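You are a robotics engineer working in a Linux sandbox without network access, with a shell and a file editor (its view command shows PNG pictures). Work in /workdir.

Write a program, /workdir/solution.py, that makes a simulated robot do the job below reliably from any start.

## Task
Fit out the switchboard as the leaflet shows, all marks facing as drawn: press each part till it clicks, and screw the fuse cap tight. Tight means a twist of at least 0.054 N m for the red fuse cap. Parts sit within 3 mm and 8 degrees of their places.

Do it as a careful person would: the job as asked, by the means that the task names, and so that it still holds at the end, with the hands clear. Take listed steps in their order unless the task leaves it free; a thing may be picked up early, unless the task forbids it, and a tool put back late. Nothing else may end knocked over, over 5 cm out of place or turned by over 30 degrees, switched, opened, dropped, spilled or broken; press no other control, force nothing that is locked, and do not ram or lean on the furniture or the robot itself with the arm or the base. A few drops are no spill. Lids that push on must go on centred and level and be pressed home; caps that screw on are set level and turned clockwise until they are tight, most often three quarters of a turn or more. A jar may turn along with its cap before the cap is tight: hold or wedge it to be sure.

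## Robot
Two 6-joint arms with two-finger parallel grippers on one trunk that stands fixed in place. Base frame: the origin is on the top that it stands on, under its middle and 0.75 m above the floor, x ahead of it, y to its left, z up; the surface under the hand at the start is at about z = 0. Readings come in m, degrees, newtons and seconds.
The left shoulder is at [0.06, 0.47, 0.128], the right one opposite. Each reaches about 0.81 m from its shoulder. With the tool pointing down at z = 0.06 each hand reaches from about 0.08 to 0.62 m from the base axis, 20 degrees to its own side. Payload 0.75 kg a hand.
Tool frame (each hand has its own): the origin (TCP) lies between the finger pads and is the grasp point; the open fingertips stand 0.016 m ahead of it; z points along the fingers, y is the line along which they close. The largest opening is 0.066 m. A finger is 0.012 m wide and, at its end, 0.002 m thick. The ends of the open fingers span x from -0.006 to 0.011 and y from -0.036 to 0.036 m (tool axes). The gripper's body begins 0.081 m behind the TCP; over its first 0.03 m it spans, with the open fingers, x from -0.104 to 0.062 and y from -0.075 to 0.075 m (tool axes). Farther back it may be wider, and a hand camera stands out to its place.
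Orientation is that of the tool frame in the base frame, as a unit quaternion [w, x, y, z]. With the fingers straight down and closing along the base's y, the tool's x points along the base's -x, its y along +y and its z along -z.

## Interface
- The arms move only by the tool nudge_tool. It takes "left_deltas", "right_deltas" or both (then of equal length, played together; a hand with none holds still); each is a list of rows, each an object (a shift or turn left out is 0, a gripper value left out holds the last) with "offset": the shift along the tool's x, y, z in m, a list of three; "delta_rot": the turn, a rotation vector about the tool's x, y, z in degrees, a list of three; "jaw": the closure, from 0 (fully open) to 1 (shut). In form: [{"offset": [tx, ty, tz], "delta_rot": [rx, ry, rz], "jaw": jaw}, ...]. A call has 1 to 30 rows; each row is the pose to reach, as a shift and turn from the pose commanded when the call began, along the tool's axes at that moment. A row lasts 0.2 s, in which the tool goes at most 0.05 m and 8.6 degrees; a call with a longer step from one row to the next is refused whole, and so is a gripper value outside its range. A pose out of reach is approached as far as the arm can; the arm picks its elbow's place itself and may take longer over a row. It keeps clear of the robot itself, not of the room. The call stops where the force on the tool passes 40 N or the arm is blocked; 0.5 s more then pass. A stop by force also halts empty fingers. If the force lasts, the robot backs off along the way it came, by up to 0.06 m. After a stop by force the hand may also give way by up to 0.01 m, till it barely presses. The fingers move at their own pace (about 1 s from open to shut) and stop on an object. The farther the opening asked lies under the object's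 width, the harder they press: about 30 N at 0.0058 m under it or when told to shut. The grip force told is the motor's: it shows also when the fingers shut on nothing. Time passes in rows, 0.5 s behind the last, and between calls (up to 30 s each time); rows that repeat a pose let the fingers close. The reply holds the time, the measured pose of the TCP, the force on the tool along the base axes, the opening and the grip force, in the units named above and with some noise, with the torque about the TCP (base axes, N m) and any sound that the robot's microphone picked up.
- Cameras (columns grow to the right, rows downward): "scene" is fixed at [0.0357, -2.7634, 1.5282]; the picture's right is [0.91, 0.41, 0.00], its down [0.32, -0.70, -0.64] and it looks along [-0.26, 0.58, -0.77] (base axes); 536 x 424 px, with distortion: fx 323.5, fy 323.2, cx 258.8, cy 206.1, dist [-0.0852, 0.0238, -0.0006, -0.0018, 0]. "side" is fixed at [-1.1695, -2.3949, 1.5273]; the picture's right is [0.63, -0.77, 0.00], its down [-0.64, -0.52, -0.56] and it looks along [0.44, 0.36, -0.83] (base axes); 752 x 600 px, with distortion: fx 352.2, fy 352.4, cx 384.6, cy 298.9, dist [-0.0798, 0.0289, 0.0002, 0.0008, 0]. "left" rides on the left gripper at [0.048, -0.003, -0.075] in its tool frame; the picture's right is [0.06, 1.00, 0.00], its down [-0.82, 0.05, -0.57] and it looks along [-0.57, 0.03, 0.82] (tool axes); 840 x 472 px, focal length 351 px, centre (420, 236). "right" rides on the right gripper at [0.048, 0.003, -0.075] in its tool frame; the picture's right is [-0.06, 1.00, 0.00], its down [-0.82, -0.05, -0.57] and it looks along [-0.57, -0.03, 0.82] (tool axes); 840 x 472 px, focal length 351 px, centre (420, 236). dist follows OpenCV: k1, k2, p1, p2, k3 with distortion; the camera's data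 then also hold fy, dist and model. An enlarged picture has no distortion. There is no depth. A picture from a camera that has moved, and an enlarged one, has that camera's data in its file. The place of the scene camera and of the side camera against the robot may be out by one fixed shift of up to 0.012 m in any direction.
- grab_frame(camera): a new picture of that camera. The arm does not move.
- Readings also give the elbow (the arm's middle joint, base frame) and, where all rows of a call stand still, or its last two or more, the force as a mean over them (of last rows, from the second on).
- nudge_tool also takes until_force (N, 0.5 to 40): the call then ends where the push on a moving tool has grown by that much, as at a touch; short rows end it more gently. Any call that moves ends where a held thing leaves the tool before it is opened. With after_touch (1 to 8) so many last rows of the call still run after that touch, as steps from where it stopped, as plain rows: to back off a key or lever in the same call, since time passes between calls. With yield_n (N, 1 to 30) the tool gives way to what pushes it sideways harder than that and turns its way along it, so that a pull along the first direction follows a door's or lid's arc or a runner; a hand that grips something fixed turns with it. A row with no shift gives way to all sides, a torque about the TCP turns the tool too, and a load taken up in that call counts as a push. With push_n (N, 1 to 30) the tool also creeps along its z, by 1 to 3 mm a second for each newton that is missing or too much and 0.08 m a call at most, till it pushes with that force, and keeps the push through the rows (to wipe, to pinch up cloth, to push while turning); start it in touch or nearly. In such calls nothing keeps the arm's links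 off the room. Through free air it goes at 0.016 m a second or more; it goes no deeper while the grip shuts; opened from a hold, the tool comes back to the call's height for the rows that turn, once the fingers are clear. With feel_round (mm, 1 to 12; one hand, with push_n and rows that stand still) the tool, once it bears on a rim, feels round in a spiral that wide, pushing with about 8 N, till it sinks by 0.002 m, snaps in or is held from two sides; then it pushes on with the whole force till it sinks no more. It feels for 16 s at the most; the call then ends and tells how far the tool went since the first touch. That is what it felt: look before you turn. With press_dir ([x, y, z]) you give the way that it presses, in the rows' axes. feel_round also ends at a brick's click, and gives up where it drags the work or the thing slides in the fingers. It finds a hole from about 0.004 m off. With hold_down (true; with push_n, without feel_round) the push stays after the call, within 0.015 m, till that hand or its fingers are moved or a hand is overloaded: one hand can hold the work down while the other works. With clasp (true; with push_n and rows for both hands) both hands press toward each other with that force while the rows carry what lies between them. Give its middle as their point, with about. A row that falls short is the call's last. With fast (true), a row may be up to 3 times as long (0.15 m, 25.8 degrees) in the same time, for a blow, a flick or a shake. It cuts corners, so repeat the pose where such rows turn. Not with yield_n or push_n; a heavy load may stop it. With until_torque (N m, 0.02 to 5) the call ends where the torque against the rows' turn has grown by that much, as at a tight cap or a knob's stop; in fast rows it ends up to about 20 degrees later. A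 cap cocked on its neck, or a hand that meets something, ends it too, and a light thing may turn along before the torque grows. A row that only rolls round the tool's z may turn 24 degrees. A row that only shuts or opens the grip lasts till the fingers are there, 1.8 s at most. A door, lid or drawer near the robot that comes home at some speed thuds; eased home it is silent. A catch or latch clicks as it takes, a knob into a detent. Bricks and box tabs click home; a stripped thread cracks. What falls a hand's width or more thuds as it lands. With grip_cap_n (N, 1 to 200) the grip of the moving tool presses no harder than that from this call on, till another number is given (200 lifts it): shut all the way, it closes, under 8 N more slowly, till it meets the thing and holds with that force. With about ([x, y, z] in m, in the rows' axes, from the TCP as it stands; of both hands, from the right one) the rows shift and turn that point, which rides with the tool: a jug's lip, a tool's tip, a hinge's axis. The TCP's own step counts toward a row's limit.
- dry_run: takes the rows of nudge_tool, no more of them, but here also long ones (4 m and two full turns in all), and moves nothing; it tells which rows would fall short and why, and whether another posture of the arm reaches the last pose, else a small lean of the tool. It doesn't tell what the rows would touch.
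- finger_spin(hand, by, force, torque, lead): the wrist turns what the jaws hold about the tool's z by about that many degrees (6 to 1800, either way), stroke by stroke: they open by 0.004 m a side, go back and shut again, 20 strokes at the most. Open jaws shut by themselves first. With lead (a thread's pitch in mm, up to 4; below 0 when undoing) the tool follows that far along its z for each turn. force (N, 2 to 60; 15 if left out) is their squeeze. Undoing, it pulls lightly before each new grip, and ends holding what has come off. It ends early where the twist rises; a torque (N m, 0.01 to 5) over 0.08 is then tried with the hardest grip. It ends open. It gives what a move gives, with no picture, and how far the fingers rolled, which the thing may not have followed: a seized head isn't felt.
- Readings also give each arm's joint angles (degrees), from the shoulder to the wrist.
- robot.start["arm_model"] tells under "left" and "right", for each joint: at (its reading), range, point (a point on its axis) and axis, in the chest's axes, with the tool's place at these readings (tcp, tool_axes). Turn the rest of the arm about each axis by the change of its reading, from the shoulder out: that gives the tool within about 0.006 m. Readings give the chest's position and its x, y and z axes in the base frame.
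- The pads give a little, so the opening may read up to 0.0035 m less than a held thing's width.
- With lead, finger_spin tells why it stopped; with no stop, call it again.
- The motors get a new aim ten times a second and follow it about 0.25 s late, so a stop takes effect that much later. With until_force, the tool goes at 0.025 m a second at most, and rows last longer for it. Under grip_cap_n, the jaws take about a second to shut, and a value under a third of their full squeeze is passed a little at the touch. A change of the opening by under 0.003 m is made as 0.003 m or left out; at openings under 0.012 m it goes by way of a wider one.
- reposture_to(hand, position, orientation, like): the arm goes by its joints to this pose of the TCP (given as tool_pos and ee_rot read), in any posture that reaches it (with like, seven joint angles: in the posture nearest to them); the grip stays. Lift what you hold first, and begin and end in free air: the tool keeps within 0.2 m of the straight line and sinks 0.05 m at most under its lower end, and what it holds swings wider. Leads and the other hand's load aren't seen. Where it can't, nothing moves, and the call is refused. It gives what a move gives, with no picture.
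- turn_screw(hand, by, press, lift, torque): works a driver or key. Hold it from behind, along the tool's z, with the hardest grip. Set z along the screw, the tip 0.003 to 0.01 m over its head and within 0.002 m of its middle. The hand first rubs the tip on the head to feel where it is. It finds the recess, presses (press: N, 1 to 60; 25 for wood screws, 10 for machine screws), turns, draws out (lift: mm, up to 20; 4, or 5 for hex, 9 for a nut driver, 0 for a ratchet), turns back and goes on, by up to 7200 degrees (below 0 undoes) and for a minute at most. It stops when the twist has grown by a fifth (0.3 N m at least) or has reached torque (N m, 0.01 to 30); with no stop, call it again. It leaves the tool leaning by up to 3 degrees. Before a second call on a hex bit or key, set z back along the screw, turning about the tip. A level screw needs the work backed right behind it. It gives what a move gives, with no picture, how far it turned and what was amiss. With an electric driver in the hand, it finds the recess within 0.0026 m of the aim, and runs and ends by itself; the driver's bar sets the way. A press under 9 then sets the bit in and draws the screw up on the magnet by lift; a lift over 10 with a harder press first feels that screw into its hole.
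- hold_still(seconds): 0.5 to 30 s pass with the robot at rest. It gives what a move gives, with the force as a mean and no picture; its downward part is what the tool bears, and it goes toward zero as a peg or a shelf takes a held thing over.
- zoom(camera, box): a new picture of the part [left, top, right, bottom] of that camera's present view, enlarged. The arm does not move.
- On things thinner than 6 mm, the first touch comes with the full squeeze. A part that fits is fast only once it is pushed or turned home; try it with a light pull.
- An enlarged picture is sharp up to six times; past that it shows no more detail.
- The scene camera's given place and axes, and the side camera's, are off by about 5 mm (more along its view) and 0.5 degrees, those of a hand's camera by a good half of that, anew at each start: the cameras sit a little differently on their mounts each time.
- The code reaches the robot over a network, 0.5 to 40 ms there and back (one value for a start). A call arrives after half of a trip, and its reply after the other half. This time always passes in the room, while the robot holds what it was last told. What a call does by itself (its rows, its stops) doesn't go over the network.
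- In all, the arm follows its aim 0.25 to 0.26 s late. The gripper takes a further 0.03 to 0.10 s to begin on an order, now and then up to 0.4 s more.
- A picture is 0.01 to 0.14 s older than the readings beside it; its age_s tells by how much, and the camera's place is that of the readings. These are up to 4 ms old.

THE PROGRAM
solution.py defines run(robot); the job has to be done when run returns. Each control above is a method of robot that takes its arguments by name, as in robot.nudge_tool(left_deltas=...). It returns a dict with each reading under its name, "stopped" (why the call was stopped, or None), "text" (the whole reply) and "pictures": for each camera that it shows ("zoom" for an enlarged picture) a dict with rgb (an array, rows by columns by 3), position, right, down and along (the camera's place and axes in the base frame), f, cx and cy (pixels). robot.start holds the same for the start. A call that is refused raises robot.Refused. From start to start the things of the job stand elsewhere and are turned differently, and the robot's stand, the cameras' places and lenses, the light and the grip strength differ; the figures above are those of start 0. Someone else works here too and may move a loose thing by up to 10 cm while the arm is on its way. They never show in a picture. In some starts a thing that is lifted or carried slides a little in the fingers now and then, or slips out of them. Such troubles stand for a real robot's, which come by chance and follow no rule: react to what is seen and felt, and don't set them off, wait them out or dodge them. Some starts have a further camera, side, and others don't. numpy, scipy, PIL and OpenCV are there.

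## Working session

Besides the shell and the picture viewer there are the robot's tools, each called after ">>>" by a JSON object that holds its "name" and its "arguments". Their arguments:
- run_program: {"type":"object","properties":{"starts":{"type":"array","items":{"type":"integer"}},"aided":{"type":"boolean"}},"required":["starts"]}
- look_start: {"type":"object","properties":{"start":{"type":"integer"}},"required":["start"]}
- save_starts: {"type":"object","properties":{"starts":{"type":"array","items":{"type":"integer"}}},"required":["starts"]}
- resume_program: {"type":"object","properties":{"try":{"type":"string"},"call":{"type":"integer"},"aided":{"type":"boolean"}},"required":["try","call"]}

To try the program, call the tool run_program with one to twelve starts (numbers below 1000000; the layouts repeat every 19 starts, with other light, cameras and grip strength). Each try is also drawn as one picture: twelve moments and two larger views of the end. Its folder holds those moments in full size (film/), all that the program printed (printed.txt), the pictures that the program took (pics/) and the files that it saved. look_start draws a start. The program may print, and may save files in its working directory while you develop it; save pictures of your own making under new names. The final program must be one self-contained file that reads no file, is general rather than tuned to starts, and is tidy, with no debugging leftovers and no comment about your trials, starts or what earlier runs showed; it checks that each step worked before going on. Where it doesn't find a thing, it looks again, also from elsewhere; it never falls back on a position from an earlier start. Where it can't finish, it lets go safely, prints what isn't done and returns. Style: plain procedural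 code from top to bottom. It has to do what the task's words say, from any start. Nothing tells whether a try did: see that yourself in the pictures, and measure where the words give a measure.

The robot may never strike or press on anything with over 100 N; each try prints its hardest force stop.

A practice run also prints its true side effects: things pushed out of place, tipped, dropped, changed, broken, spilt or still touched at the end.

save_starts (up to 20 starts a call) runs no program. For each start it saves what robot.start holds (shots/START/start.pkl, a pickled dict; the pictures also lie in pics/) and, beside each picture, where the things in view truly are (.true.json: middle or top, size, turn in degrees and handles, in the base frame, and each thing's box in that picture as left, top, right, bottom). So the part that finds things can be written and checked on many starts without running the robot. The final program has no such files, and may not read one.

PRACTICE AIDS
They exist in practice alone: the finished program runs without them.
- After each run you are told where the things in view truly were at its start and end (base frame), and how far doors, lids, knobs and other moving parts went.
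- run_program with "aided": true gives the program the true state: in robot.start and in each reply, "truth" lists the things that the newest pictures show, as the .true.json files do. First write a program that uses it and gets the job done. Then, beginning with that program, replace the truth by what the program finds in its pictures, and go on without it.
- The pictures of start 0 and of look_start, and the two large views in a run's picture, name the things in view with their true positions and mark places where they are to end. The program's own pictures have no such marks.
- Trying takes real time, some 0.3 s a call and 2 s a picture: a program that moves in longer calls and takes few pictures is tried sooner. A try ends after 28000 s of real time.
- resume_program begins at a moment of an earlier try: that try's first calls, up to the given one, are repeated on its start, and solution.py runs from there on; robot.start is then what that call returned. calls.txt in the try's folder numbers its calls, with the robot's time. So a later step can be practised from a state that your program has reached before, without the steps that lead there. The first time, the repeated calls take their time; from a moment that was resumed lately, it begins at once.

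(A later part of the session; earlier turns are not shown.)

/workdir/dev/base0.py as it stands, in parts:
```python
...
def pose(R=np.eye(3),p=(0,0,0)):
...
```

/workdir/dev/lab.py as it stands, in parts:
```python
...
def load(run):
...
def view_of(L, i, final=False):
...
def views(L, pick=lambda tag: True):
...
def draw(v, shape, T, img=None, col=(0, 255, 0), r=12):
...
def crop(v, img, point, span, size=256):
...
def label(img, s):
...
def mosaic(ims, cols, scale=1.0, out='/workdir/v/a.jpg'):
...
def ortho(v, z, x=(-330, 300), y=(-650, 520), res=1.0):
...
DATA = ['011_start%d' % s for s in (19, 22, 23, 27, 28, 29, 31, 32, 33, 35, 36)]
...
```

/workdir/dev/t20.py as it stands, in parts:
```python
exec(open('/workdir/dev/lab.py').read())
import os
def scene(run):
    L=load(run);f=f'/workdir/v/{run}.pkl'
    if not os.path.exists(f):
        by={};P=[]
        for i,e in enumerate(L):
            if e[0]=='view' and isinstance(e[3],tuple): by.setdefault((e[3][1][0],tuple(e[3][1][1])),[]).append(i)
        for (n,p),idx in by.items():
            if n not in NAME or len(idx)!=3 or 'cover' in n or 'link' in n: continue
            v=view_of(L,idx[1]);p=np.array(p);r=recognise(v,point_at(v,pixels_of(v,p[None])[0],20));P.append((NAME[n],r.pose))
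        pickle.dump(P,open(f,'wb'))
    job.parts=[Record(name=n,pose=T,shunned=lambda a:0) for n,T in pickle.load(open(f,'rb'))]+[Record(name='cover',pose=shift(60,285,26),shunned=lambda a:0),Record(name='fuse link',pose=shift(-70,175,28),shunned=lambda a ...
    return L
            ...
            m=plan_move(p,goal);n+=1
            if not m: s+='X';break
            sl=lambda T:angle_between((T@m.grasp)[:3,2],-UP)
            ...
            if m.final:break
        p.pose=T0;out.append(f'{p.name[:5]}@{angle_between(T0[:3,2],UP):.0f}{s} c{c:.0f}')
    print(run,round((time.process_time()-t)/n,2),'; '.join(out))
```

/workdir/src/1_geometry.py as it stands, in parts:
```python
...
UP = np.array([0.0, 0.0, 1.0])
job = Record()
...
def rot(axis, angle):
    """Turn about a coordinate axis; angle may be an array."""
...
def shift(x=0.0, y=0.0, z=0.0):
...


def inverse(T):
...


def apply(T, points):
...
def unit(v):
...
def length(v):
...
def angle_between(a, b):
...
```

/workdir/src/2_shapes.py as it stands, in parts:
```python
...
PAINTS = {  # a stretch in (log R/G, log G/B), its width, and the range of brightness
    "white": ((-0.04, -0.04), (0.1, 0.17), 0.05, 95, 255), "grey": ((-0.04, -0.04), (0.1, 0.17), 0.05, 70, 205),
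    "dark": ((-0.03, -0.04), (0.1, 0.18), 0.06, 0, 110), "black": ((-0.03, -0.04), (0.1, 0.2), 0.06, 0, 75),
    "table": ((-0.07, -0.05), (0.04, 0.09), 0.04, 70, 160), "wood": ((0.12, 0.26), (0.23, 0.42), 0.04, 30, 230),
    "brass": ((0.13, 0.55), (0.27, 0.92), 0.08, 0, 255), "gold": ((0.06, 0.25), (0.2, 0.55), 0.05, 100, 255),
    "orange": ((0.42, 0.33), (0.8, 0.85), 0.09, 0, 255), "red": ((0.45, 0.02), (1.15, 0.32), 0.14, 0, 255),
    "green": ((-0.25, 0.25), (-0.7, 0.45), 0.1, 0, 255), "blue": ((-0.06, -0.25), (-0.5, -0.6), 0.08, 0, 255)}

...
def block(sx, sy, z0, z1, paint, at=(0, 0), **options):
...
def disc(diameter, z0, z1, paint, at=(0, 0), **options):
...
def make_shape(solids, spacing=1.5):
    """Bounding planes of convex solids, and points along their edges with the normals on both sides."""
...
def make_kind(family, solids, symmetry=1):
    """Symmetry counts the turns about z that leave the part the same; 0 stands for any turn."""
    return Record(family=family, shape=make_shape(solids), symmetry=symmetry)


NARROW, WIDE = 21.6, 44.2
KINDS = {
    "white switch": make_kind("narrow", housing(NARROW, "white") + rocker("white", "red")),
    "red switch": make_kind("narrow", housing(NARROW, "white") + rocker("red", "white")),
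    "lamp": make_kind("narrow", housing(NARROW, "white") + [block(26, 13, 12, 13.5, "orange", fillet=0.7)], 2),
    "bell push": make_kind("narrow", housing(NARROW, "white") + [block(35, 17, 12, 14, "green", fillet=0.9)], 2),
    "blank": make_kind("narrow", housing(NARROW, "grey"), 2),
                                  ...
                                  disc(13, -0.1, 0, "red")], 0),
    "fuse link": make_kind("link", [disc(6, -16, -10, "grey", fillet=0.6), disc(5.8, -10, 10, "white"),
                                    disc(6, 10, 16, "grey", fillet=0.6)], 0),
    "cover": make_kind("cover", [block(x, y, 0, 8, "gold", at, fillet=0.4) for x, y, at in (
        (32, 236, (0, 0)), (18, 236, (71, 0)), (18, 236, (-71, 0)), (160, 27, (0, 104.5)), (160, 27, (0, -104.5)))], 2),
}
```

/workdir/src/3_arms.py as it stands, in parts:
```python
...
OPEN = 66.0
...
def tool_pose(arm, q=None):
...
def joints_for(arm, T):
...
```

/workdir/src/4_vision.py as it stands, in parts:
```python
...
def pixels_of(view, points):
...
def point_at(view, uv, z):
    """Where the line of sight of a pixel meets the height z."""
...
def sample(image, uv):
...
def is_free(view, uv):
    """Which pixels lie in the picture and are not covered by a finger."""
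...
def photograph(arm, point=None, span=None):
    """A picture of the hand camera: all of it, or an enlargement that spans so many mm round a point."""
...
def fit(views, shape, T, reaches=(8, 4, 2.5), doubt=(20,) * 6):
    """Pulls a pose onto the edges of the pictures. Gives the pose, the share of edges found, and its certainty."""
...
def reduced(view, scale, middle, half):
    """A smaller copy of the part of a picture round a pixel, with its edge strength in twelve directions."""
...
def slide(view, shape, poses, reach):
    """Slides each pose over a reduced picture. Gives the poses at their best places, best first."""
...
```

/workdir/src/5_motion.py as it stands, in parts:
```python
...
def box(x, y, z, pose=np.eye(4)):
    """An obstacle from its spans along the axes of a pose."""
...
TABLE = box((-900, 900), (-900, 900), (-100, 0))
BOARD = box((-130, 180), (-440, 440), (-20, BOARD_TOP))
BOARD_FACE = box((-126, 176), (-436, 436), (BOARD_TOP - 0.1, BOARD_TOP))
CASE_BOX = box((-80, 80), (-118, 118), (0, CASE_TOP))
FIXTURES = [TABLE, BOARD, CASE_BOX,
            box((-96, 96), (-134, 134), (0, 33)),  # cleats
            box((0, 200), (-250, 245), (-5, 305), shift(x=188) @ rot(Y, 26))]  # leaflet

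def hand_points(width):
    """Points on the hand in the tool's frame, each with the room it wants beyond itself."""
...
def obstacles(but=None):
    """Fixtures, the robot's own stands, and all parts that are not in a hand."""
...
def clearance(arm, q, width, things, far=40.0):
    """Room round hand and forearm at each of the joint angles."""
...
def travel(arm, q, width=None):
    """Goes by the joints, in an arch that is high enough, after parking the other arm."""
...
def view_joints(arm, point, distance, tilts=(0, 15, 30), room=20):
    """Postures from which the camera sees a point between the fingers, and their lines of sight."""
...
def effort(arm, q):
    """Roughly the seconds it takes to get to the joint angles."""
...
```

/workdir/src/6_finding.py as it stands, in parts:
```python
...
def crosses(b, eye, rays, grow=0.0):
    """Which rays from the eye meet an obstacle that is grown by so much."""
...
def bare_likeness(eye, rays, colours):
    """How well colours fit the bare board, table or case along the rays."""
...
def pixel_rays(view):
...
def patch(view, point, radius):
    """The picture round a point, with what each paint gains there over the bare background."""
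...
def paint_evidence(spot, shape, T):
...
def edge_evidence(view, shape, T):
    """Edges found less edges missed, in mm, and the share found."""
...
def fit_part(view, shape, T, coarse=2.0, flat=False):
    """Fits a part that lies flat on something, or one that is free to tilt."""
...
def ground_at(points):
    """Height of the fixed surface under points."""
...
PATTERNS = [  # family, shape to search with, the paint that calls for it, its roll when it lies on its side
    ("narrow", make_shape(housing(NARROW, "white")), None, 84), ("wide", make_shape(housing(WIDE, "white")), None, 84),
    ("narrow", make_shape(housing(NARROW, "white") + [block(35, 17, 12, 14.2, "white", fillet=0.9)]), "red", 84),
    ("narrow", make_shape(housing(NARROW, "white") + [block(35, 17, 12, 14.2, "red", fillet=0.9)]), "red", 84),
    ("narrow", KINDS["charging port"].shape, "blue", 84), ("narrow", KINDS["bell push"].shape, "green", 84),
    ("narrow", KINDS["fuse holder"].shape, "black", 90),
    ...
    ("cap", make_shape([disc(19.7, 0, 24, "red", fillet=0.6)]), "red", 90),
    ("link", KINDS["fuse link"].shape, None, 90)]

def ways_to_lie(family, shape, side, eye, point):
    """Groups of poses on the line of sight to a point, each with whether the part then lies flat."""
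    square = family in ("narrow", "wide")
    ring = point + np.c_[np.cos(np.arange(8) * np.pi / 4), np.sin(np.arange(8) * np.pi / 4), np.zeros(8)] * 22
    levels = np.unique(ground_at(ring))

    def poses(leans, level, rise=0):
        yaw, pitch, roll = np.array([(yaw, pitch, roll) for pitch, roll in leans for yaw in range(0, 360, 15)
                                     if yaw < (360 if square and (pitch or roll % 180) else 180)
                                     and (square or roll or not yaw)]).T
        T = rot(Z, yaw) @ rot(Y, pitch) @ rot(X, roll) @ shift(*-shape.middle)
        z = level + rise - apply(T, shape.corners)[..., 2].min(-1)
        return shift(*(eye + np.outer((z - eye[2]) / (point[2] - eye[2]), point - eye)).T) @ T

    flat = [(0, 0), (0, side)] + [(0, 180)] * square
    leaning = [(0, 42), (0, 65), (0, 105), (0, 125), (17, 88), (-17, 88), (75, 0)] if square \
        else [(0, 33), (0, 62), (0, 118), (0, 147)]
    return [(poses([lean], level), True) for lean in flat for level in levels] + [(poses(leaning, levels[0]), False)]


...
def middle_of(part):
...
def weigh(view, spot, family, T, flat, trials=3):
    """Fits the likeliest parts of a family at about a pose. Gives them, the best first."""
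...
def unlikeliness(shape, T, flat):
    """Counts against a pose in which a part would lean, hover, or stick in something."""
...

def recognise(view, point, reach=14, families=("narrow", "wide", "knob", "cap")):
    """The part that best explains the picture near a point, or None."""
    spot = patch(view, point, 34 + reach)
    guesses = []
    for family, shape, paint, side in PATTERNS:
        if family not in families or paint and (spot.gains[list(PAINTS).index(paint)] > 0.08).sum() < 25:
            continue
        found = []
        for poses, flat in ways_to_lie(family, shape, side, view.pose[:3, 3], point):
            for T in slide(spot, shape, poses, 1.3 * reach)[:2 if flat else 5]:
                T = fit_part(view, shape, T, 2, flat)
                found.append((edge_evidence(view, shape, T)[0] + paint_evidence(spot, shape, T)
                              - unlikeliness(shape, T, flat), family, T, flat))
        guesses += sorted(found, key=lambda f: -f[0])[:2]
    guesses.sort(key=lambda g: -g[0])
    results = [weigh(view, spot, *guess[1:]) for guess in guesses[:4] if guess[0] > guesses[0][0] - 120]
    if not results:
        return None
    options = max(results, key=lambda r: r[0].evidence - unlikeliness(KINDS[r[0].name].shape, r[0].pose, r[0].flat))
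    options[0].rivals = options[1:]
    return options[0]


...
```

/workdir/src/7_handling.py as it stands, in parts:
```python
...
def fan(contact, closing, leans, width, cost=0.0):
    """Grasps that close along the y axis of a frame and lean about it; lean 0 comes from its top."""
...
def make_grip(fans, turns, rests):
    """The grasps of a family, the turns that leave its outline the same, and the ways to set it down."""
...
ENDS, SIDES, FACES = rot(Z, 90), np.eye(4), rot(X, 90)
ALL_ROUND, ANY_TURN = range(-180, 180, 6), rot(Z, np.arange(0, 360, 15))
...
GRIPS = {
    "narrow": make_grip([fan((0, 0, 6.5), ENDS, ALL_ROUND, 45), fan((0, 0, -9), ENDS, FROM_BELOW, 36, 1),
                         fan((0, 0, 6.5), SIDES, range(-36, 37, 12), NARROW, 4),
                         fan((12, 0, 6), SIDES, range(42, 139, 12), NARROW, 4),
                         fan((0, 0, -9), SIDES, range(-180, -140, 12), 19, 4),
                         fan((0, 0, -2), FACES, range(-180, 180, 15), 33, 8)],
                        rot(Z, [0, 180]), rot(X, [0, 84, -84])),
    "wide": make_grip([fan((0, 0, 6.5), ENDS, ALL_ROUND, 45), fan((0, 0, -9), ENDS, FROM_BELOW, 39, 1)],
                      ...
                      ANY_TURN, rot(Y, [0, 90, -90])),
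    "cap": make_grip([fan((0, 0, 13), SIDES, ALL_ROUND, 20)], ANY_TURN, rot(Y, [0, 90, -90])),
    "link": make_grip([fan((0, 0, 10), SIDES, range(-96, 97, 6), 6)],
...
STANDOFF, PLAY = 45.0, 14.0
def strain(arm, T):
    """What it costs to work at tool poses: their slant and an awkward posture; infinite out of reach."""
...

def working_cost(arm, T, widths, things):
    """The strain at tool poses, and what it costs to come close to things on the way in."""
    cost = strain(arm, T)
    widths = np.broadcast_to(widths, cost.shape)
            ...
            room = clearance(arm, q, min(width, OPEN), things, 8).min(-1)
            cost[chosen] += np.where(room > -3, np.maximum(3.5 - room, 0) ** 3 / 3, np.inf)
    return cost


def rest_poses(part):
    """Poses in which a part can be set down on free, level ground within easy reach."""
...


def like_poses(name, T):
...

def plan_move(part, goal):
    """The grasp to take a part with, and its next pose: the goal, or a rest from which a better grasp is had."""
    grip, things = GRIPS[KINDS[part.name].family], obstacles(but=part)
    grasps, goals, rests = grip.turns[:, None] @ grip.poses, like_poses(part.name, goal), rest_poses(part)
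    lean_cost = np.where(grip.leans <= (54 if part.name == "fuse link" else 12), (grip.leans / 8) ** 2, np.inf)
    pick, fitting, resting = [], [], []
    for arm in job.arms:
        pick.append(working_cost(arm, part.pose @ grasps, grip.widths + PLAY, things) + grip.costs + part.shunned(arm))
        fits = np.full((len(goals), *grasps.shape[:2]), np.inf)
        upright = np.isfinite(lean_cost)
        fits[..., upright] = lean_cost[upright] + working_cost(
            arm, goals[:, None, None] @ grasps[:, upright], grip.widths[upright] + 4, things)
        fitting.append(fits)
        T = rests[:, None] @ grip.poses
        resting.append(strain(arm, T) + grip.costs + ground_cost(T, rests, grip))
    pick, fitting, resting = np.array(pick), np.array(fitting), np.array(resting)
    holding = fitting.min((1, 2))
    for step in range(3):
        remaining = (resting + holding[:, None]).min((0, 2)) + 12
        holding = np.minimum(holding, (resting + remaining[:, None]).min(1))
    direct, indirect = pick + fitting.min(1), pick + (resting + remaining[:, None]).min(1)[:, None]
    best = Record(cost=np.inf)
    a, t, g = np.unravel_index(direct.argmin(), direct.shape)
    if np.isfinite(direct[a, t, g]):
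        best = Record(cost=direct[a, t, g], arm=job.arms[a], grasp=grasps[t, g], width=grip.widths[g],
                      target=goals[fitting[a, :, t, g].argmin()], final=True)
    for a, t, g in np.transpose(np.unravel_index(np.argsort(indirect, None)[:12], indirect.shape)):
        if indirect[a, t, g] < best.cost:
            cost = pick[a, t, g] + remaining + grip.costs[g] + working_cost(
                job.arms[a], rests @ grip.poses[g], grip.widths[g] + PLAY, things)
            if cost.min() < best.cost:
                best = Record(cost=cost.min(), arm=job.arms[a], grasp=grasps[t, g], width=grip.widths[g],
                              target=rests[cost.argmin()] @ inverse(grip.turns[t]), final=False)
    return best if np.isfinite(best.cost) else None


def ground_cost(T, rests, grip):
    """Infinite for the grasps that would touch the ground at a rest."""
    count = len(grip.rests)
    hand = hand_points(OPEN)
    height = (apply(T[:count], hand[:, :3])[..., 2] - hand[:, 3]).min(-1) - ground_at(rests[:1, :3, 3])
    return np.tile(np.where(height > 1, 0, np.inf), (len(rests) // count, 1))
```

```bash
cd /workdir && python3 - <<'E'
s=open('src/7_handling.py').read()
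s=s.replace('''            cost[chosen] += np.where(room > -3, np.maximum(3.5 - room, 0) ** 3 / 3, np.inf)
''','''            cost[chosen] += crowding(room)
''')
s=s.replace('''def working_cost(''','''def crowding(room):
    return np.where(room > -3, np.maximum(3.0 - room, 0) ** 3 / 2, np.inf)


def working_cost(''')
a=s.index('def ground_cost(')
s=s[:a]+'''def ground_cost(T, rests, grip):
    """What it costs to come close to the ground with each grasp at each rest."""
    count = len(grip.rests)
    hands = np.array([hand_points(min(width + PLAY, OPEN)) for width in grip.widths])
    height = (apply(T[:count], hands[..., :3])[..., 2] - hands[..., 3]).min(-1) - ground_at(rests[:1, :3, 3])
    return np.tile(crowding(height), (len(rests) // count, 1))
'''
s=s.replace('''np.where(grip.leans <= (54 if part.name == "fuse link" else 12), (grip.leans / 8) ** 2, np.inf)''','''np.where((grip.leans <= (54 if part.name == "fuse link" else 12)) & (grip.costs == 0),
                         (grip.leans / 8) ** 2, np.inf)''')
open('src/7_handling.py','w').write(s)
s=open('dev/t20.py').read()
s=s.replace("if not m: s+='X';break","if not m: s+='X'+str(p.pose[:3,3].round());c=-1;break").replace("p.pose=T0;out.append(","p.pose=T0\n        if k>2 or c>45 or c<0: out.append(").replace("{s} c{c:.0f}","{T0[:2,3].round()}{s} c{c:.0f}")
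open('dev/t20.py','w').write(s)
E
timeout 570 python3 dev/t20.py 0 5 & timeout 570 python3 dev/t20.py 5 11; wait
```

```text
011_start19 0.69 fuse @90[-73. 341.] l20:0>0 l20:0>0 l20:0>0 l20:0>0 l20:0>0 c29; white@84[  82. -160.] r33:16>16 l45:6>6 r45:36>48 r45:0>0 c47; bell @98[-147. -375.] r33:8>16 l45:36>48 r45:0>0 c46
011_start22 0.63 fuse @90[-135.  188.] l20:0>0 l20:0>0 l20:0>0 l20:0>0 l20:0>0 c29; red s@85[  -4. -166.] r33:5>6 l45:36>48 l45:0>0 c48
011_start23 0.67 fuse @90[-52. 357.] l20:0>0 r20:0>0 r20:48>42 r20:6>6 c29; red s@84[  48. -156.] r33:6>6 l45:42>42 l45:0>0 c46; charg@84[-105. -293.] r45:0>0 r45:0>0 r45:0>0 r45:0>0 r45:0>0 c29; bell @180[ 209. -408.]X[ 209. -408.   12.] c-1
011_start27 0.63 fuse @90[-113.  -31.]X[-113.  -31.   22.] c-1
011_start28 0.63 white@84[-123.  103.] l36:30>30 l45:0>0 l45:0>0 l45:0>0 l45:0>0 c33
011_start29 0.68 fuse @90[-152.  148.] l20:15>0 r20:0>0 r20:0>0 r20:0>0 r20:0>0 c61
011_start31 0.68 blank@119[  -1. -456.] r45:23>12 r45:0>0 l45:36>48 l45:0>0 c30
011_start32 0.71 fuse @90[-111.  211.] l20:0>0 l20:0>0 l20:0>0 l20:0>0 l20:0>0 c29
011_start33 0.62 white@119[-146.   63.] l45:17>18 l45:0>0 r45:0>0 l45:48>36 l45:0>0 c33; lamp@180[-160. -211.] r36:36>60 r45:36>48 l45:0>0 c89
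011_start35 0.69 fuse @90[-106.  364.] l20:0>0 r20:0>0 r20:0>0 r20:0>0 r20:0>0 c29; lamp@84[-123.  -93.] r33:6>6 l45:36>48 l45:0>0 c45
011_start36 0.65 lamp@180[-159.   -2.]X[-159.   -2.   12.] c-1; fuse @108[  85. -451.] r45:13>18 r45:0>0 r45:0>0 r45:0>0 r45:0>0 c30
```

```bash
cd /workdir && cat > dev/t21.py <<'E'
exec(open('/workdir/dev/lab.py').read())
L=load('011_start27');V=views(L,lambda t:t=='survey' or isinstance(t,tuple) and t[0]=='close')
ims=[]
for z in (24,):
    acc=0;W=0
    for v in V:
        if v.focal>400: continue
        im,free,up=ortho(v,z,(-200,220),(-220,440),0.6)
        gx,gy=np.meshgrid(np.arange(220,-200,-0.6),np.arange(440,-220,-0.6),indexing='ij');P=np.stack([gx,gy,gx*0+z],-1)
        w=free*up**60*~crosses(CASE_BOX,v.pose[:3,3],(P-v.pose[:3,3])*0.99)+1e-30*free
        acc=acc+im*w[...,None];W=W+w
    img=(acc/(W[...,None]+1e-40)).astype(np.uint8)[:,:,::-1].copy()
    for y in range(-200,441,40): cv2.putText(img,str(y),(int((440-y)/0.6)-8,12),0,0.4,(0,255,255));cv2.line(img,(int((440-y)/0.6),14),(int((440-y)/0.6),22),(0,255,255))
    for x in range(-200,221,40): cv2.putText(img,str(x),(10,int((220-x)/0.6)+4),0,0.4,(0,255,255));cv2.line(img,(0,int((220-x)/0.6)),(8,int((220-x)/0.6)),(0,255,255))
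    cv2.imwrite('v/a.jpg',img)
E
python3 dev/t21.py
```

```text
(no output)
```

View /workdir/v/a.jpg

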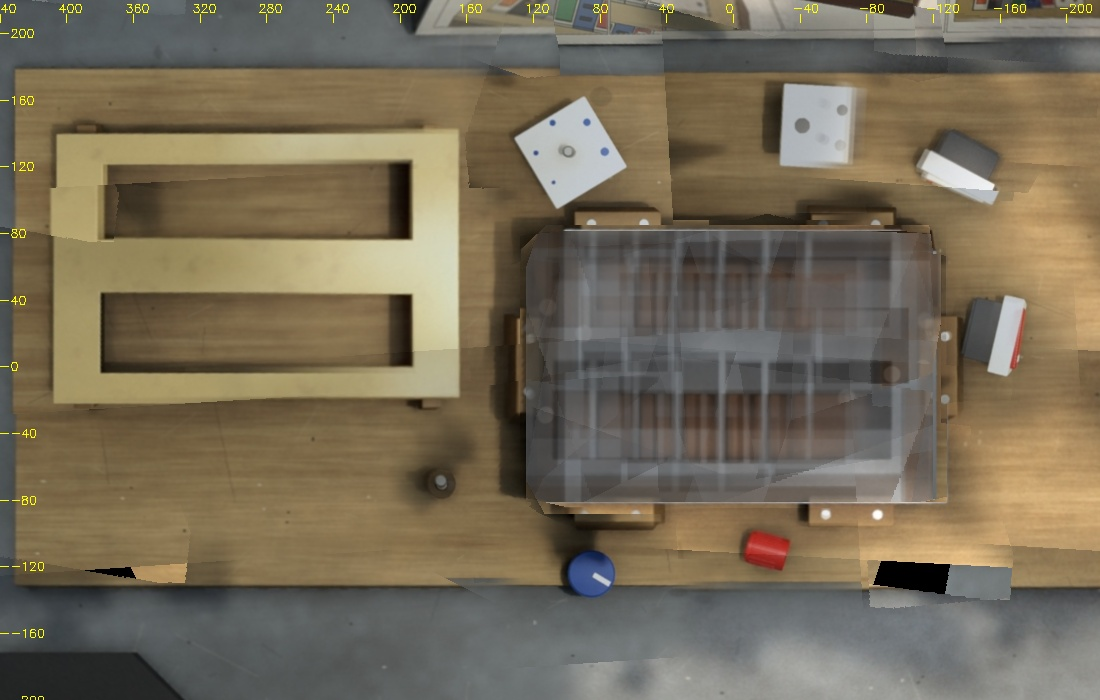

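```bash
cd /workdir && python3 - <<'E'
s=open('src/5_motion.py').read()
s=s.replace('''FIXTURES = [TABLE, BOARD, CASE_BOX,
            box((-96, 96), (-134, 134), (0, 33)),  # cleats
            box((0, 200), (-250, 245), (-5, 305), shift(x=188) @ rot(Y, 26))]  # leaflet''','''CLEATS = [box((-30, 30), (-133, 133), (0, 28)), box((-94, 94), (45, 95), (0, 28)), box((-94, 94), (-95, -45), (0, 28))]
LEAFLET = box((0, 200), (-250, 245), (-5, 305), shift(x=188) @ rot(Y, 26))
FIXTURES = [TABLE, BOARD, CASE_BOX, LEAFLET] + CLEATS''')
open('src/5_motion.py','w').write(s)
s=open('src/7_handling.py').read()
s=s.replace("rot(Z, [0, 180]), rot(X, [0, 84, -84])),","rot(Z, [0, 180]), rot(X, [0, 84, -84, 180])),")
s=s.replace('''    "cap": make_grip([fan((0, 0, 13), SIDES, ALL_ROUND, 20)], ANY_TURN, rot(Y, [0, 90, -90])),''','''    "cap": make_grip([fan((0, 0, 13), SIDES, ALL_ROUND, 20), fan((0, 0, 12), FACES, range(60, 121, 15), 24, 6)],
                     ANY_TURN, rot(Y, [0, 90, -90])),''')
a=s.index('def working_cost(');b=s.index('def rest_poses(')
s=s[:a]+'''def working_cost(arm, T, widths, things, plays=(PLAY, PLAY / 2)):
    """The strain at tool poses and the cost of coming close to things there; also how wide to open."""
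    cost = strain(arm, T)
    widths = np.broadcast_to(widths, cost.shape)
    opening = widths.astype(float)
    for width in np.unique(widths[np.isfinite(cost)]):
        chosen = np.isfinite(cost) & (widths == width)
        q = joints_for(arm, T[chosen][:, None] @ shift(z=[0, -15, -STANDOFF]))
        costs = [crowding(clearance(arm, q, width + play, things, 4).min(-1)) + 5 * i for i, play in enumerate(plays)]
        cost[chosen] += np.min(costs, 0)
        opening[chosen] += np.array(plays)[np.argmin(costs, 0)]
    return cost, opening


'''+s[b:]
a=s.index('def plan_move(');b=s.index('def ground_cost(')
s=s[:a]+'''def plan_move(part, goal):
    """The grasp to take a part with, and its next pose: the goal, or a rest from which a better grasp is had."""
    grip, things = GRIPS[KINDS[part.name].family], obstacles(but=part)
    grasps, goals, rests = grip.turns[:, None] @ grip.poses, like_poses(part.name, goal), rest_poses(part)
    upright = (grip.leans <= (54 if part.name == "fuse link" else 12)) & (grip.costs == 0)
    picking, opening = np.stack([working_cost(arm, part.pose @ grasps, grip.widths, things) for arm in job.arms], 1)
    picking += grip.costs + part.shunned
    fitting = np.full((2, len(goals), *grasps.shape[:2]), np.inf)
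    fitting[..., upright] = (grip.leans[upright] / 8) ** 2 + [
        working_cost(arm, goals[:, None, None] @ grasps[:, upright], grip.widths[upright], things, [4])[0]
        for arm in job.arms]
    at_rest = rests[:, None] @ grip.poses
    resting = np.array([strain(arm, at_rest) for arm in job.arms]) + ground_cost(at_rest, rests, grip) + grip.costs
    finish, checked = fitting.min((1, 2)), set()
    while True:
        holding = finish
        for step in range(3):
            onward = (resting + holding[:, None]).min((0, 2)) + 12
            holding = np.minimum(finish, (resting + onward[:, None]).min(1))
        relaying = resting + onward[:, None]
        total = picking + np.minimum(fitting.min(1), relaying.min(1)[:, None])
        a, t, g = np.unravel_index(total.argmin(), total.shape)
        if not np.isfinite(total[a, t, g]):
            return None
        move = Record(arm=job.arms[a], choice=(a, t, g), grasp=grasps[t, g], width=grip.widths[g], cost=total[a, t, g],
                      opening=opening[a, t, g], final=fitting[a, :, t, g].min() <= relaying[a, :, g].min())
        if move.final:
            move.target = goals[fitting[a, :, t, g].argmin()]
            return move
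        move.target, stops = rests[relaying[a, :, g].argmin()] @ inverse(grip.turns[t]), []
        while not stops or len(stops) < 8 and holding[a, g] < finish[a, g]:
            p = relaying[a, :, g].argmin()
            stops.append((a, p))
            a, g = np.unravel_index((resting[:, p] + holding).argmin(), holding.shape)
            stops.append((a, p))
        if checked.issuperset(stops):
            return move
        for a, p in set(stops) - checked:
            resting[a, p] = working_cost(job.arms[a], at_rest[p], grip.widths, things)[0] + grip.costs
        checked.update(stops)


'''+s[b:]
open('src/7_handling.py','w').write(s)
s=open('dev/t20.py').read().replace('shunned=lambda a:0','shunned=0')
open('dev/t20.py','w').write(s)
E
timeout 570 python3 dev/t20.py 0 5 & timeout 570 python3 dev/t20.py 5 11; wait
```

```text
011_start19 0.97 
011_start22 0.84 
011_start23 1.52 bell @180[ 209. -408.] r36:0>0 r36:48>48 r45:36>48 l45:0>0 c54
011_start27 0.97 
011_start28 0.9 
011_start29 0.9 fuse @90[-152.  148.] l20:15>0 l20:48>42 l20:0>0 c48
011_start31 0.87 
011_start32 0.99 
011_start33 1.18 lamp@180[-160. -211.] r36:0>0 r36:48>48 r45:36>48 l45:0>0 c51
011_start35 0.91 lamp@84[-123.  -93.] r33:6>6 l45:36>48 l45:0>0 c45
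011_start36 0.96 lamp@180[-159.   -2.] r36:0>0 r36:48>48 r45:36>48 l45:0>0 c51
```

```bash
cd /workdir && cat > dev/t22.py <<'E'
exec(open('/workdir/dev/lab.py').read())
ims=[]
for run in DATA[:4]:
    L=load(run)
    for i,e in enumerate(L):
        if e[0]=='view' and isinstance(e[3],tuple):
            n,p=e[3][1][:2]
            if 'link' in n and e[2]['f']>400:
                v=view_of(L,i);r=recognise(v,p,families=('narrow','wide','knob','cap','link'))
                ims.append(label(crop(v,draw(v,KINDS[r.name].shape,r.pose,r=8),p,60,270),f'{r.name} {r.pose[:3,3].round(1)}\ne{r.evidence:.0f} s{r.share:.2f}'))
            if 'cover' in n and e[2]['f']<400:
                v=view_of(L,i);T,s,_=fit([v],KINDS['cover'].shape,shift(60,285,26));ims.append(label(crop(v,draw(v,KINDS['cover'].shape,T,r=8),p,280,270),f'{T[:3,3].round(1)} s{s:.2f}'))
                c=sample(v.image,pixels_of(v,apply(T,np.array([[0,y,8.] for y in range(-100,101,50)]))));print(c.mean(1).round(),(-np.diff(np.log(c+8))).round(2).tolist())
mosaic(ims,6)
E
python3 dev/t22.py
```

```text
[248. 247. 195. 173. 178.] [[-0.0, 0.05999999865889549], [0.0, 0.07999999821186066], [0.07999999821186066, 0.36000001430511475], [0.07999999821186066, 0.3700000047683716], [0.07999999821186066, 0.3499999940395355]]
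[229. 226. 177. 158. 165.] [[0.0, 0.10000000149011612], [0.029999999329447746, 0.10999999940395355], [0.07999999821186066, 0.3199999928474426], [0.09000000357627869, 0.3199999928474426], [0.09000000357627869, 0.30000001192092896]]
[249. 249. 233. 194. 189.] [[-0.0, 0.05999999865889549], [-0.0, 0.07000000029802322], [0.029999999329447746, 0.2199999988079071], [0.10000000149011612, 0.3199999928474426], [0.10000000149011612, 0.3100000023841858]]
[179. 169. 135. 125. 127.] [[0.0, 0.1599999964237213], [0.029999999329447746, 0.1899999976158142], [0.09000000357627869, 0.36000001430511475], [0.09000000357627869, 0.3700000047683716], [0.09000000357627869, 0.3700000047683716]]
```

View /workdir/v/a.jpg

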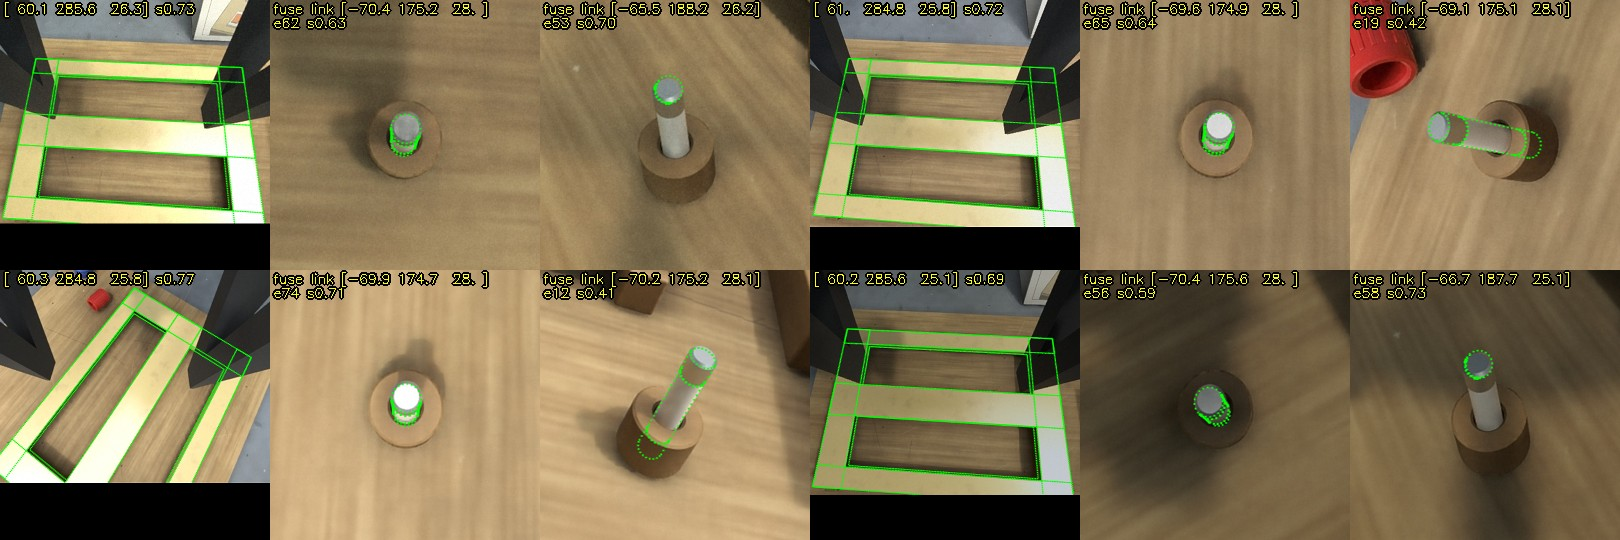

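```bash
cd /workdir && python3 - <<'E'
s=open('src/2_shapes.py').read()
s=s.replace('''    "fuse link": make_kind("link", [disc(6, -16, -10, "grey", fillet=0.6), disc(5.8, -10, 10, "white"),
                                    disc(6, 10, 16, "grey", fillet=0.6)], 0),
    "cover": make_kind("cover", [block(x, y, 0, 8, "gold", at, fillet=0.4) for x, y, at in (
        (32, 236, (0, 0)), (18, 236, (71, 0)), (18, 236, (-71, 0)), (160, 27, (0, 104.5)), (160, 27, (0, -104.5)))], 2),
''','''    "fuse link": make_kind("link", LINK, 0),
    "link in its stand": make_kind("stand", LINK + [disc(18, -16, -4, "wood", fillet=0.4)], 0),
    "cover": make_kind("cover", [block(x, y, 0, 8, "gold", at, fillet=0.4) for x, y, at in (
        (32, 182, (0, 0)), (18, 182, (71, 0)), (18, 182, (-71, 0)), (160, 27, (0, 104.5)), (160, 27, (0, -104.5)))], 2),
''')
s=s.replace('''KINDS = {''','''LINK = [disc(6, -16, -10, "metal", fillet=0.6), disc(5.8, -10, 10, "white"), disc(6, 10, 16, "metal", fillet=0.6)]
KINDS = {''')
s=s.replace('''"gold": ((0.06, 0.25), (0.2, 0.55), 0.05, 100, 255),''','''"gold": ((0.0, 0.06), (0.1, 0.4), 0.04, 100, 255),''')
s=s.replace('''    "green":''','''    "metal": ((-0.04, -0.04), (0.2, 0.35), 0.06, 40, 255),
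    "green":''')
open('src/2_shapes.py','w').write(s)
s=open('src/6_finding.py').read()
s=s.replace('''    ("link", KINDS["fuse link"].shape, None, 90)]''','''    ("link", KINDS["fuse link"].shape, None, 90), ("stand", KINDS["link in its stand"].shape, None, 0)]''')
s=s.replace('''    flat = [(0, 0), (0, side)] + [(0, 180)] * square
''','''    if family in ("link", "stand"):
        return [(poses([(0, side)], level), True) for level in levels]
    flat = [(0, 0), (0, side)] + [(0, 180)] * square
''')
a=s.index('def recognise(')
s=s[:a]+'''def recognise(view, point, reach=14, known=None):
    """The part that best explains the picture near a point, or None. A known part narrows the search."""
    spot = patch(view, point, 34 + reach)
    guesses = []

    def guess(family, shape, T, flat):
        T = fit_part(view, shape, T, 2, flat)
        evidence = edge_evidence(view, shape, T)[0] + paint_evidence(spot, shape, T)
        return evidence - unlikeliness(shape, T, flat), family, T, flat

    for family, shape, paint, side in PATTERNS:
        if known and family != KINDS[known.name].family:
            continue
        if not paint or (spot.gains[list(PAINTS).index(paint)] > 0.08).sum() >= 25:
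            found = [guess(family, shape, T, flat)
                     for poses, flat in ways_to_lie(family, shape, side, view.pose[:3, 3], point)
                     for T in slide(spot, shape, poses, 1.3 * reach)[:2 if flat else 5]]
            guesses += sorted(found, key=lambda f: -f[0])[:2]
    guesses.sort(key=lambda g: -g[0])
    guesses = [g for g in guesses[:4] if g[0] > guesses[0][0] - 120]
    if known:
        guesses.append(guess(KINDS[known.name].family, KINDS[known.name].shape, known.pose, known.flat))
    results = [weigh(view, spot, *g[1:]) for g in guesses]
    options = max(results, key=lambda r: r[0].evidence - unlikeliness(KINDS[r[0].name].shape, r[0].pose, r[0].flat))
    part = options[0]
    part.doubts = {o.name: part.evidence - o.evidence for o in reversed(options)}
    return part if part.evidence > 45 and part.share > 0.35 else None


# ---------------------------------------------------------------- searching the bench

AREA = np.stack(np.meshgrid(np.arange(-260.0, 290, 2), np.arange(-610.0, 520, 2), 20.0, indexing="ij"), -1)[:, :, 0]


def look_at(point, distance, span=None, sight=-UP):
    """A picture of a point by the hand that gets there most easily, as near to a line of sight as it can."""
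    options = []
    for arm in job.arms:
        q, line = view_joints(arm, point, distance, (0, 15, 30, 45))
        if len(q) and not arm.held:
            cost = effort(arm, q) + 0.15 * angle_between(line, sight) + (not span) * 6 * abs(tool_pose(arm, q)[:, 0, 1])
            options.append((cost.min() + 3 * (arm.side * (point[1] - arm.base[1, 3]) < -60), arm, q[cost.argmin()]))
    if not options:
        return None
    _, arm, q = min(options, key=lambda option: option[0])
    travel(arm, q, OPEN)
    return photograph(arm, point, span) if span else photograph(arm)


def clues(view):
    """Where a picture shows edges or colours that nothing known accounts for, and how far it can be trusted."""
    half = np.array(view.free.shape[::-1]) / 2
    small = reduced(view, 0.5, half, half)
    eye, rays = view.pose[:3, 3], pixel_rays(small)
    open_ground = small.free > 0
    for b in obstacles():
        if b is not TABLE and b is not BOARD:
            open_ground &= ~crosses(b, eye, rays, 4)
    rim = crosses(BOARD, eye, rays, 4) & ~crosses(BOARD_FACE, eye, rays)
    odd = cv2.erode(np.float32(bare_likeness(eye, rays, small.image) < 0.2), np.ones((3, 3)))
    clue = np.maximum(odd, np.clip((small.strength - 0.7) / 0.15, 0, 1) * ~rim)
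    uv = pixels_of(small, AREA)
    sight = eye - AREA
    trust = is_free(small, uv) * np.clip(unit(sight)[..., 2] - 0.6, 0, 1) * (length(sight) < 450)
    return sample(np.float32(clue * open_ground), uv) * trust, sample(np.float32(open_ground), uv) * trust


def clue_map(views):
    clue, trust = np.sum([clues(view) for view in views], 0)
    return cv2.morphologyEx(np.float32(clue / (trust + 0.03)), cv2.MORPH_CLOSE,
                            cv2.getStructuringElement(cv2.MORPH_ELLIPSE, (9, 9)))


def footprint(part, margin):
    """The cells of the area that a part covers."""
    corners = apply(part.pose, KINDS[part.name].shape.corners)[:, :2]
    cells = cv2.convexHull(((corners - AREA[0, 0, :2]) / 2)[:, ::-1].round().astype(np.int32))
    mask = cv2.fillConvexPoly(np.zeros(AREA.shape[:2], np.uint8), cells, 1)
    return cv2.polylines(mask, [cells], True, 1, int(margin)) > 0


def add_part(part):
    """Enters a part that was seen, in place of any that was thought to lie there."""
    if part.name == "link in its stand":
        part.name, part.doubts = "fuse link", {"fuse link": 0}
        job.supports.append(box((-9, 9), (-9, 9), (-16, -4), part.pose))
    part.fitted, part.shunned = False, 0
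    job.parts = [p for p in job.parts if p.fitted or length(middle_of(p) - middle_of(part)) > 14] + [part]


def find_cover(views):
    shape, fits = KINDS["cover"].shape, []
    for view in views:
        half = np.array(view.free.shape[::-1]) / 2
        small = reduced(view, 0.2, half, half)
        poses = shift(*point_at(view, half, 24)) @ rot(Z, np.arange(0, 180, 6))
        for T in slide(small, shape, poses, 60)[:2]:
            T = fit([view], shape, T, (16, 8, 4, 2.5))[0]
            fits.append((sum(edge_evidence(other, shape, T)[0] for other in views), T))
    evidence, T = max(fits, key=lambda f: f[0])
    T, share, _ = fit(views, shape, T)
    if share > 0.4 and T[2, 2] > 0.8:
        add_part(Record(name="cover", pose=T, flat=False, doubts={"cover": 0}, evidence=evidence, share=share))
        job.supports.append(box((-88, 88), (-118, 118), (-26, 0), T))


def search(points):
    """Looks over the bench at some points, then closely at every spot that is not accounted for."""
    views = [view for view in (look_at(point, 260) for point in points) if view]
    if not views:
        return
    if not any(part.name == "cover" for part in job.parts):
        find_cover(views)
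    clue, last = clue_map(views), points[-1]
    for attempt in range(40):
        heat = cv2.GaussianBlur(clue, (0, 0), 5)
        peaks = AREA[(heat >= cv2.dilate(heat, np.ones((11, 11)))) & (heat > 0.1)]
        if not len(peaks):
            break
        last = peaks[length(peaks - last).argmin()]
        view = look_at(last, 160, 100)
        part = view and recognise(view, last, 18)
        if part:
            add_part(part)
            clue[footprint(part, 9)] = 0
        clue[length(AREA - last) < (8 if part else 22)] = 0
'''
open('src/6_finding.py','w').write(s)
E
cat > dev/t16.py <<'E'
exec(open('/workdir/dev/t20.py').read().split("GOAL=")[0])
ims=[]
for run in DATA[int(sys.argv[1]):int(sys.argv[2])]:
    L=scene(run);known=job.parts;job.parts=[];V=views(L,lambda t:t=='survey');t=time.process_time()
    find_cover(V);c=job.parts[0];t1=time.process_time()-t
    clue=clue_map(V);c0=clue.copy();last=np.array([200,240,20.]);false=[];H=[];left=[p for p in known if p.name!='cover']
    while True:
        heat=cv2.GaussianBlur(clue,(0,0),5);pk=(heat>=cv2.dilate(heat,np.ones((11,11))))&(heat>0.1);peaks=AREA[pk]
        if not len(peaks):break
        i=length(peaks-last).argmin();last=peaks[i];h=heat[pk][i]
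        d=[length((middle_of(p)-last)[:2]) for p in left]
        if d and min(d)<17: p=left.pop(int(np.argmin(d)));clue[footprint(p,9)]=0;clue[length(AREA-last)<8]=0;H.append((h,min(d)))
        else: clue[length(AREA-last)<22]=0;false.append((int(last[0]),int(last[1]),round(float(h),2)))
    print(run,round(t1,1),c.pose[:3,3].round(1),round(c.share,2),'minheat,maxd',np.min(H,0)[0].round(2),np.max(H,0)[1].round(),'miss',[(p.name,middle_of(p).round().tolist()) for p in left],'false',len(false),false[:4])
E
python3 dev/t16.py 0 5 & python3 dev/t16.py 5 11; wait
```

```text
011_start19 12.8 [ 60.2 285.4  26.6] 0.54 minheat,maxd 0.5 10.0 miss [] false 11 [(154, 88, 0.17), (158, 12, 0.27), (92, -8, 0.11), (-92, -36, 0.1)]
011_start22 12.3 [ 60.6 284.7  26.5] 0.63 minheat,maxd 0.49 8.0 miss [] false 9 [(114, 50, 0.16), (98, -28, 0.14), (140, -74, 0.2), (-106, -56, 0.12)]
011_start23 10.7 [ 60.3 285.   25.7] 0.68 minheat,maxd 0.51 13.0 miss [] false 8 [(288, 266, 0.17), (70, 140, 0.18), (-48, 138, 0.25), (-70, 190, 0.13)]
011_start27 10.7 [ 60.6 258.4  25.7] 0.47 minheat,maxd 0.44 15.0 miss [] false 19 [(158, 118, 0.18), (92, 122, 0.25), (-62, 142, 0.23), (-68, 190, 0.16)]
011_start28 11.5 [ 60.5 284.6  25.4] 0.67 minheat,maxd 0.48 12.0 miss [] false 8 [(70, 138, 0.12), (-48, 138, 0.21), (-70, 190, 0.11), (-74, 140, 0.11)]
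011_start29 11.8 [ 59.6 285.1  25.4] 0.67 minheat,maxd 0.5 15.0 miss [] false 14 [(238, 258, 0.11), (288, 288, 0.1), (112, 152, 0.15), (72, 138, 0.17)]
011_start31 11.7 [ 60.  284.9  25.8] 0.66 minheat,maxd 0.44 13.0 miss [] false 7 [(142, 128, 0.24), (68, 138, 0.13), (32, 142, 0.12), (-52, 140, 0.22)]
011_start32 12.4 [ 60.2 284.8  25.7] 0.66 minheat,maxd 0.53 12.0 miss [('white switch', [-119.0, -142.0, 23.0])] false 14 [(288, 260, 0.11), (72, 136, 0.16), (38, 140, 0.11), (-48, 138, 0.24)]
011_start33 12.4 [ 59.9 285.3  25.6] 0.66 minheat,maxd 0.43 15.0 miss [('white switch', [-74.0, -199.0, 32.0]), ('blank', [193.0, -336.0, 14.0])] false 16 [(160, 86, 0.13), (158, -12, 0.2), (-60, -186, 0.92), (-58, -162, 0.21)]
011_start35 11.5 [ 60.6 284.8  25.3] 0.57 minheat,maxd 0.5 7.0 miss [] false 12 [(152, 154, 0.26), (166, 80, 0.17), (70, 138, 0.16), (32, 142, 0.14)]
011_start36 11.3 [ 60.  285.   25.6] 0.66 minheat,maxd 0.48 13.0 miss [] false 13 [(288, 268, 0.2), (156, 126, 0.23), (132, 142, 0.11), (76, 136, 0.21)]
```

```bash
cd /workdir && python3 - <<'E'
s=open('src/2_shapes.py').read()
s=s.replace('''    return Record(family=family, shape=make_shape(solids), symmetry=symmetry)''','''    return Record(family=family, shape=make_shape(solids, 6 if family == "cover" else 1.5), symmetry=symmetry)''')
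open('src/2_shapes.py','w').write(s)
s=open('src/6_finding.py').read()
a=s.index('def find_cover(');b=s.index('def search(')
s=s[:a]+'''def locate_cover(views):
    """The cover where the pictures show it best, or None."""
    shape, guesses = KINDS["cover"].shape, []
    for view in views:
        half = np.array(view.free.shape[::-1]) / 2
        poses = shift(*point_at(view, half, 24)) @ rot(Z, np.arange(0, 180, 6))
        for T in slide(reduced(view, 0.2, half, half), shape, poses, 50)[:2]:
            T = fit([view], shape, T, (16, 8, 4))[0]
            guesses.append((edge_evidence(view, shape, T)[0], T))
    best = max(guesses, key=lambda guess: guess[0])[1]
    fits = [fit(views, shape, best @ shift(x, y), (8, 4, 2.5))
            for x, y in ((0, 0), (0, 27), (0, -27), (18, 0), (-18, 0))]
    T, share, _ = max(fits, key=lambda f: f[1])
    return Record(name="cover", pose=T, flat=False, doubts={"cover": 0}, share=share) if share > 0.45 else None


'''+s[b:]
s=s.replace('''def search(points):''','''def search(points, faintest=0.3):''').replace("(heat > 0.1)","(heat > faintest)")
s=s.replace('''        find_cover(views)
''','''        add_part(locate_cover(views))
''')
s=s.replace('''    if part.name == "link in its stand":''','''    if not part:
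        return
    if part.name == "cover":
        job.supports.append(box((-88, 88), (-118, 118), (-26, 0), part.pose))
    if part.name == "link in its stand":''')
s=s.replace('''        if part:
            add_part(part)
            clue[''','''        add_part(part)
        if part:
            clue[''')
open('src/6_finding.py','w').write(s)
s=open('dev/t16.py').read().replace("find_cover(V)","add_part(locate_cover(V))").replace("heat>0.1","heat>0.3")
open('dev/t16.py','w').write(s)
E
python3 dev/t16.py 0 5 & python3 dev/t16.py 5 11; wait
```

```text
011_start19 2.6 [ 60.1 285.4  26.6] 0.54 minheat,maxd 0.5 10.0 miss [] false 1 [(-72, 404, 0.74)]
011_start22 2.6 [ 60.6 284.7  26.5] 0.63 minheat,maxd 0.49 8.0 miss [] false 0 []
011_start23 2.4 [ 60.3 285.   25.7] 0.68 minheat,maxd 0.51 13.0 miss [] false 0 []
011_start27 2.6 [ 60.5 285.4  25.9] 0.58 minheat,maxd 0.46 15.0 miss [] false 1 [(84, 130, 0.35)]
011_start28 2.6 [ 60.5 284.6  25.4] 0.67 minheat,maxd 0.48 12.0 miss [] false 0 []
011_start29 2.5 [ 59.6 285.1  25.4] 0.67 minheat,maxd 0.5 15.0 miss [] false 0 []
011_start31 2.7 [ 60.  284.9  25.8] 0.66 minheat,maxd 0.44 13.0 miss [] false 0 []
011_start32 2.5 [ 60.2 284.8  25.7] 0.66 minheat,maxd 0.53 12.0 miss [('white switch', [-119.0, -142.0, 23.0])] false 0 []
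011_start33 2.5 [ 59.9 285.3  25.6] 0.65 minheat,maxd 0.43 15.0 miss [('white switch', [-74.0, -199.0, 32.0]), ('blank', [193.0, -336.0, 14.0])] false 5 [(-60, -186, 0.92), (-58, -212, 0.31), (196, -358, 0.44), (194, -312, 0.48)]
011_start35 2.5 [ 60.6 284.8  25.3] 0.56 minheat,maxd 0.51 7.0 miss [] false 1 [(-178, 108, 0.7)]
011_start36 2.5 [ 60.  285.   25.6] 0.66 minheat,maxd 0.48 11.0 miss [] false 1 [(-150, 84, 0.6)]
```

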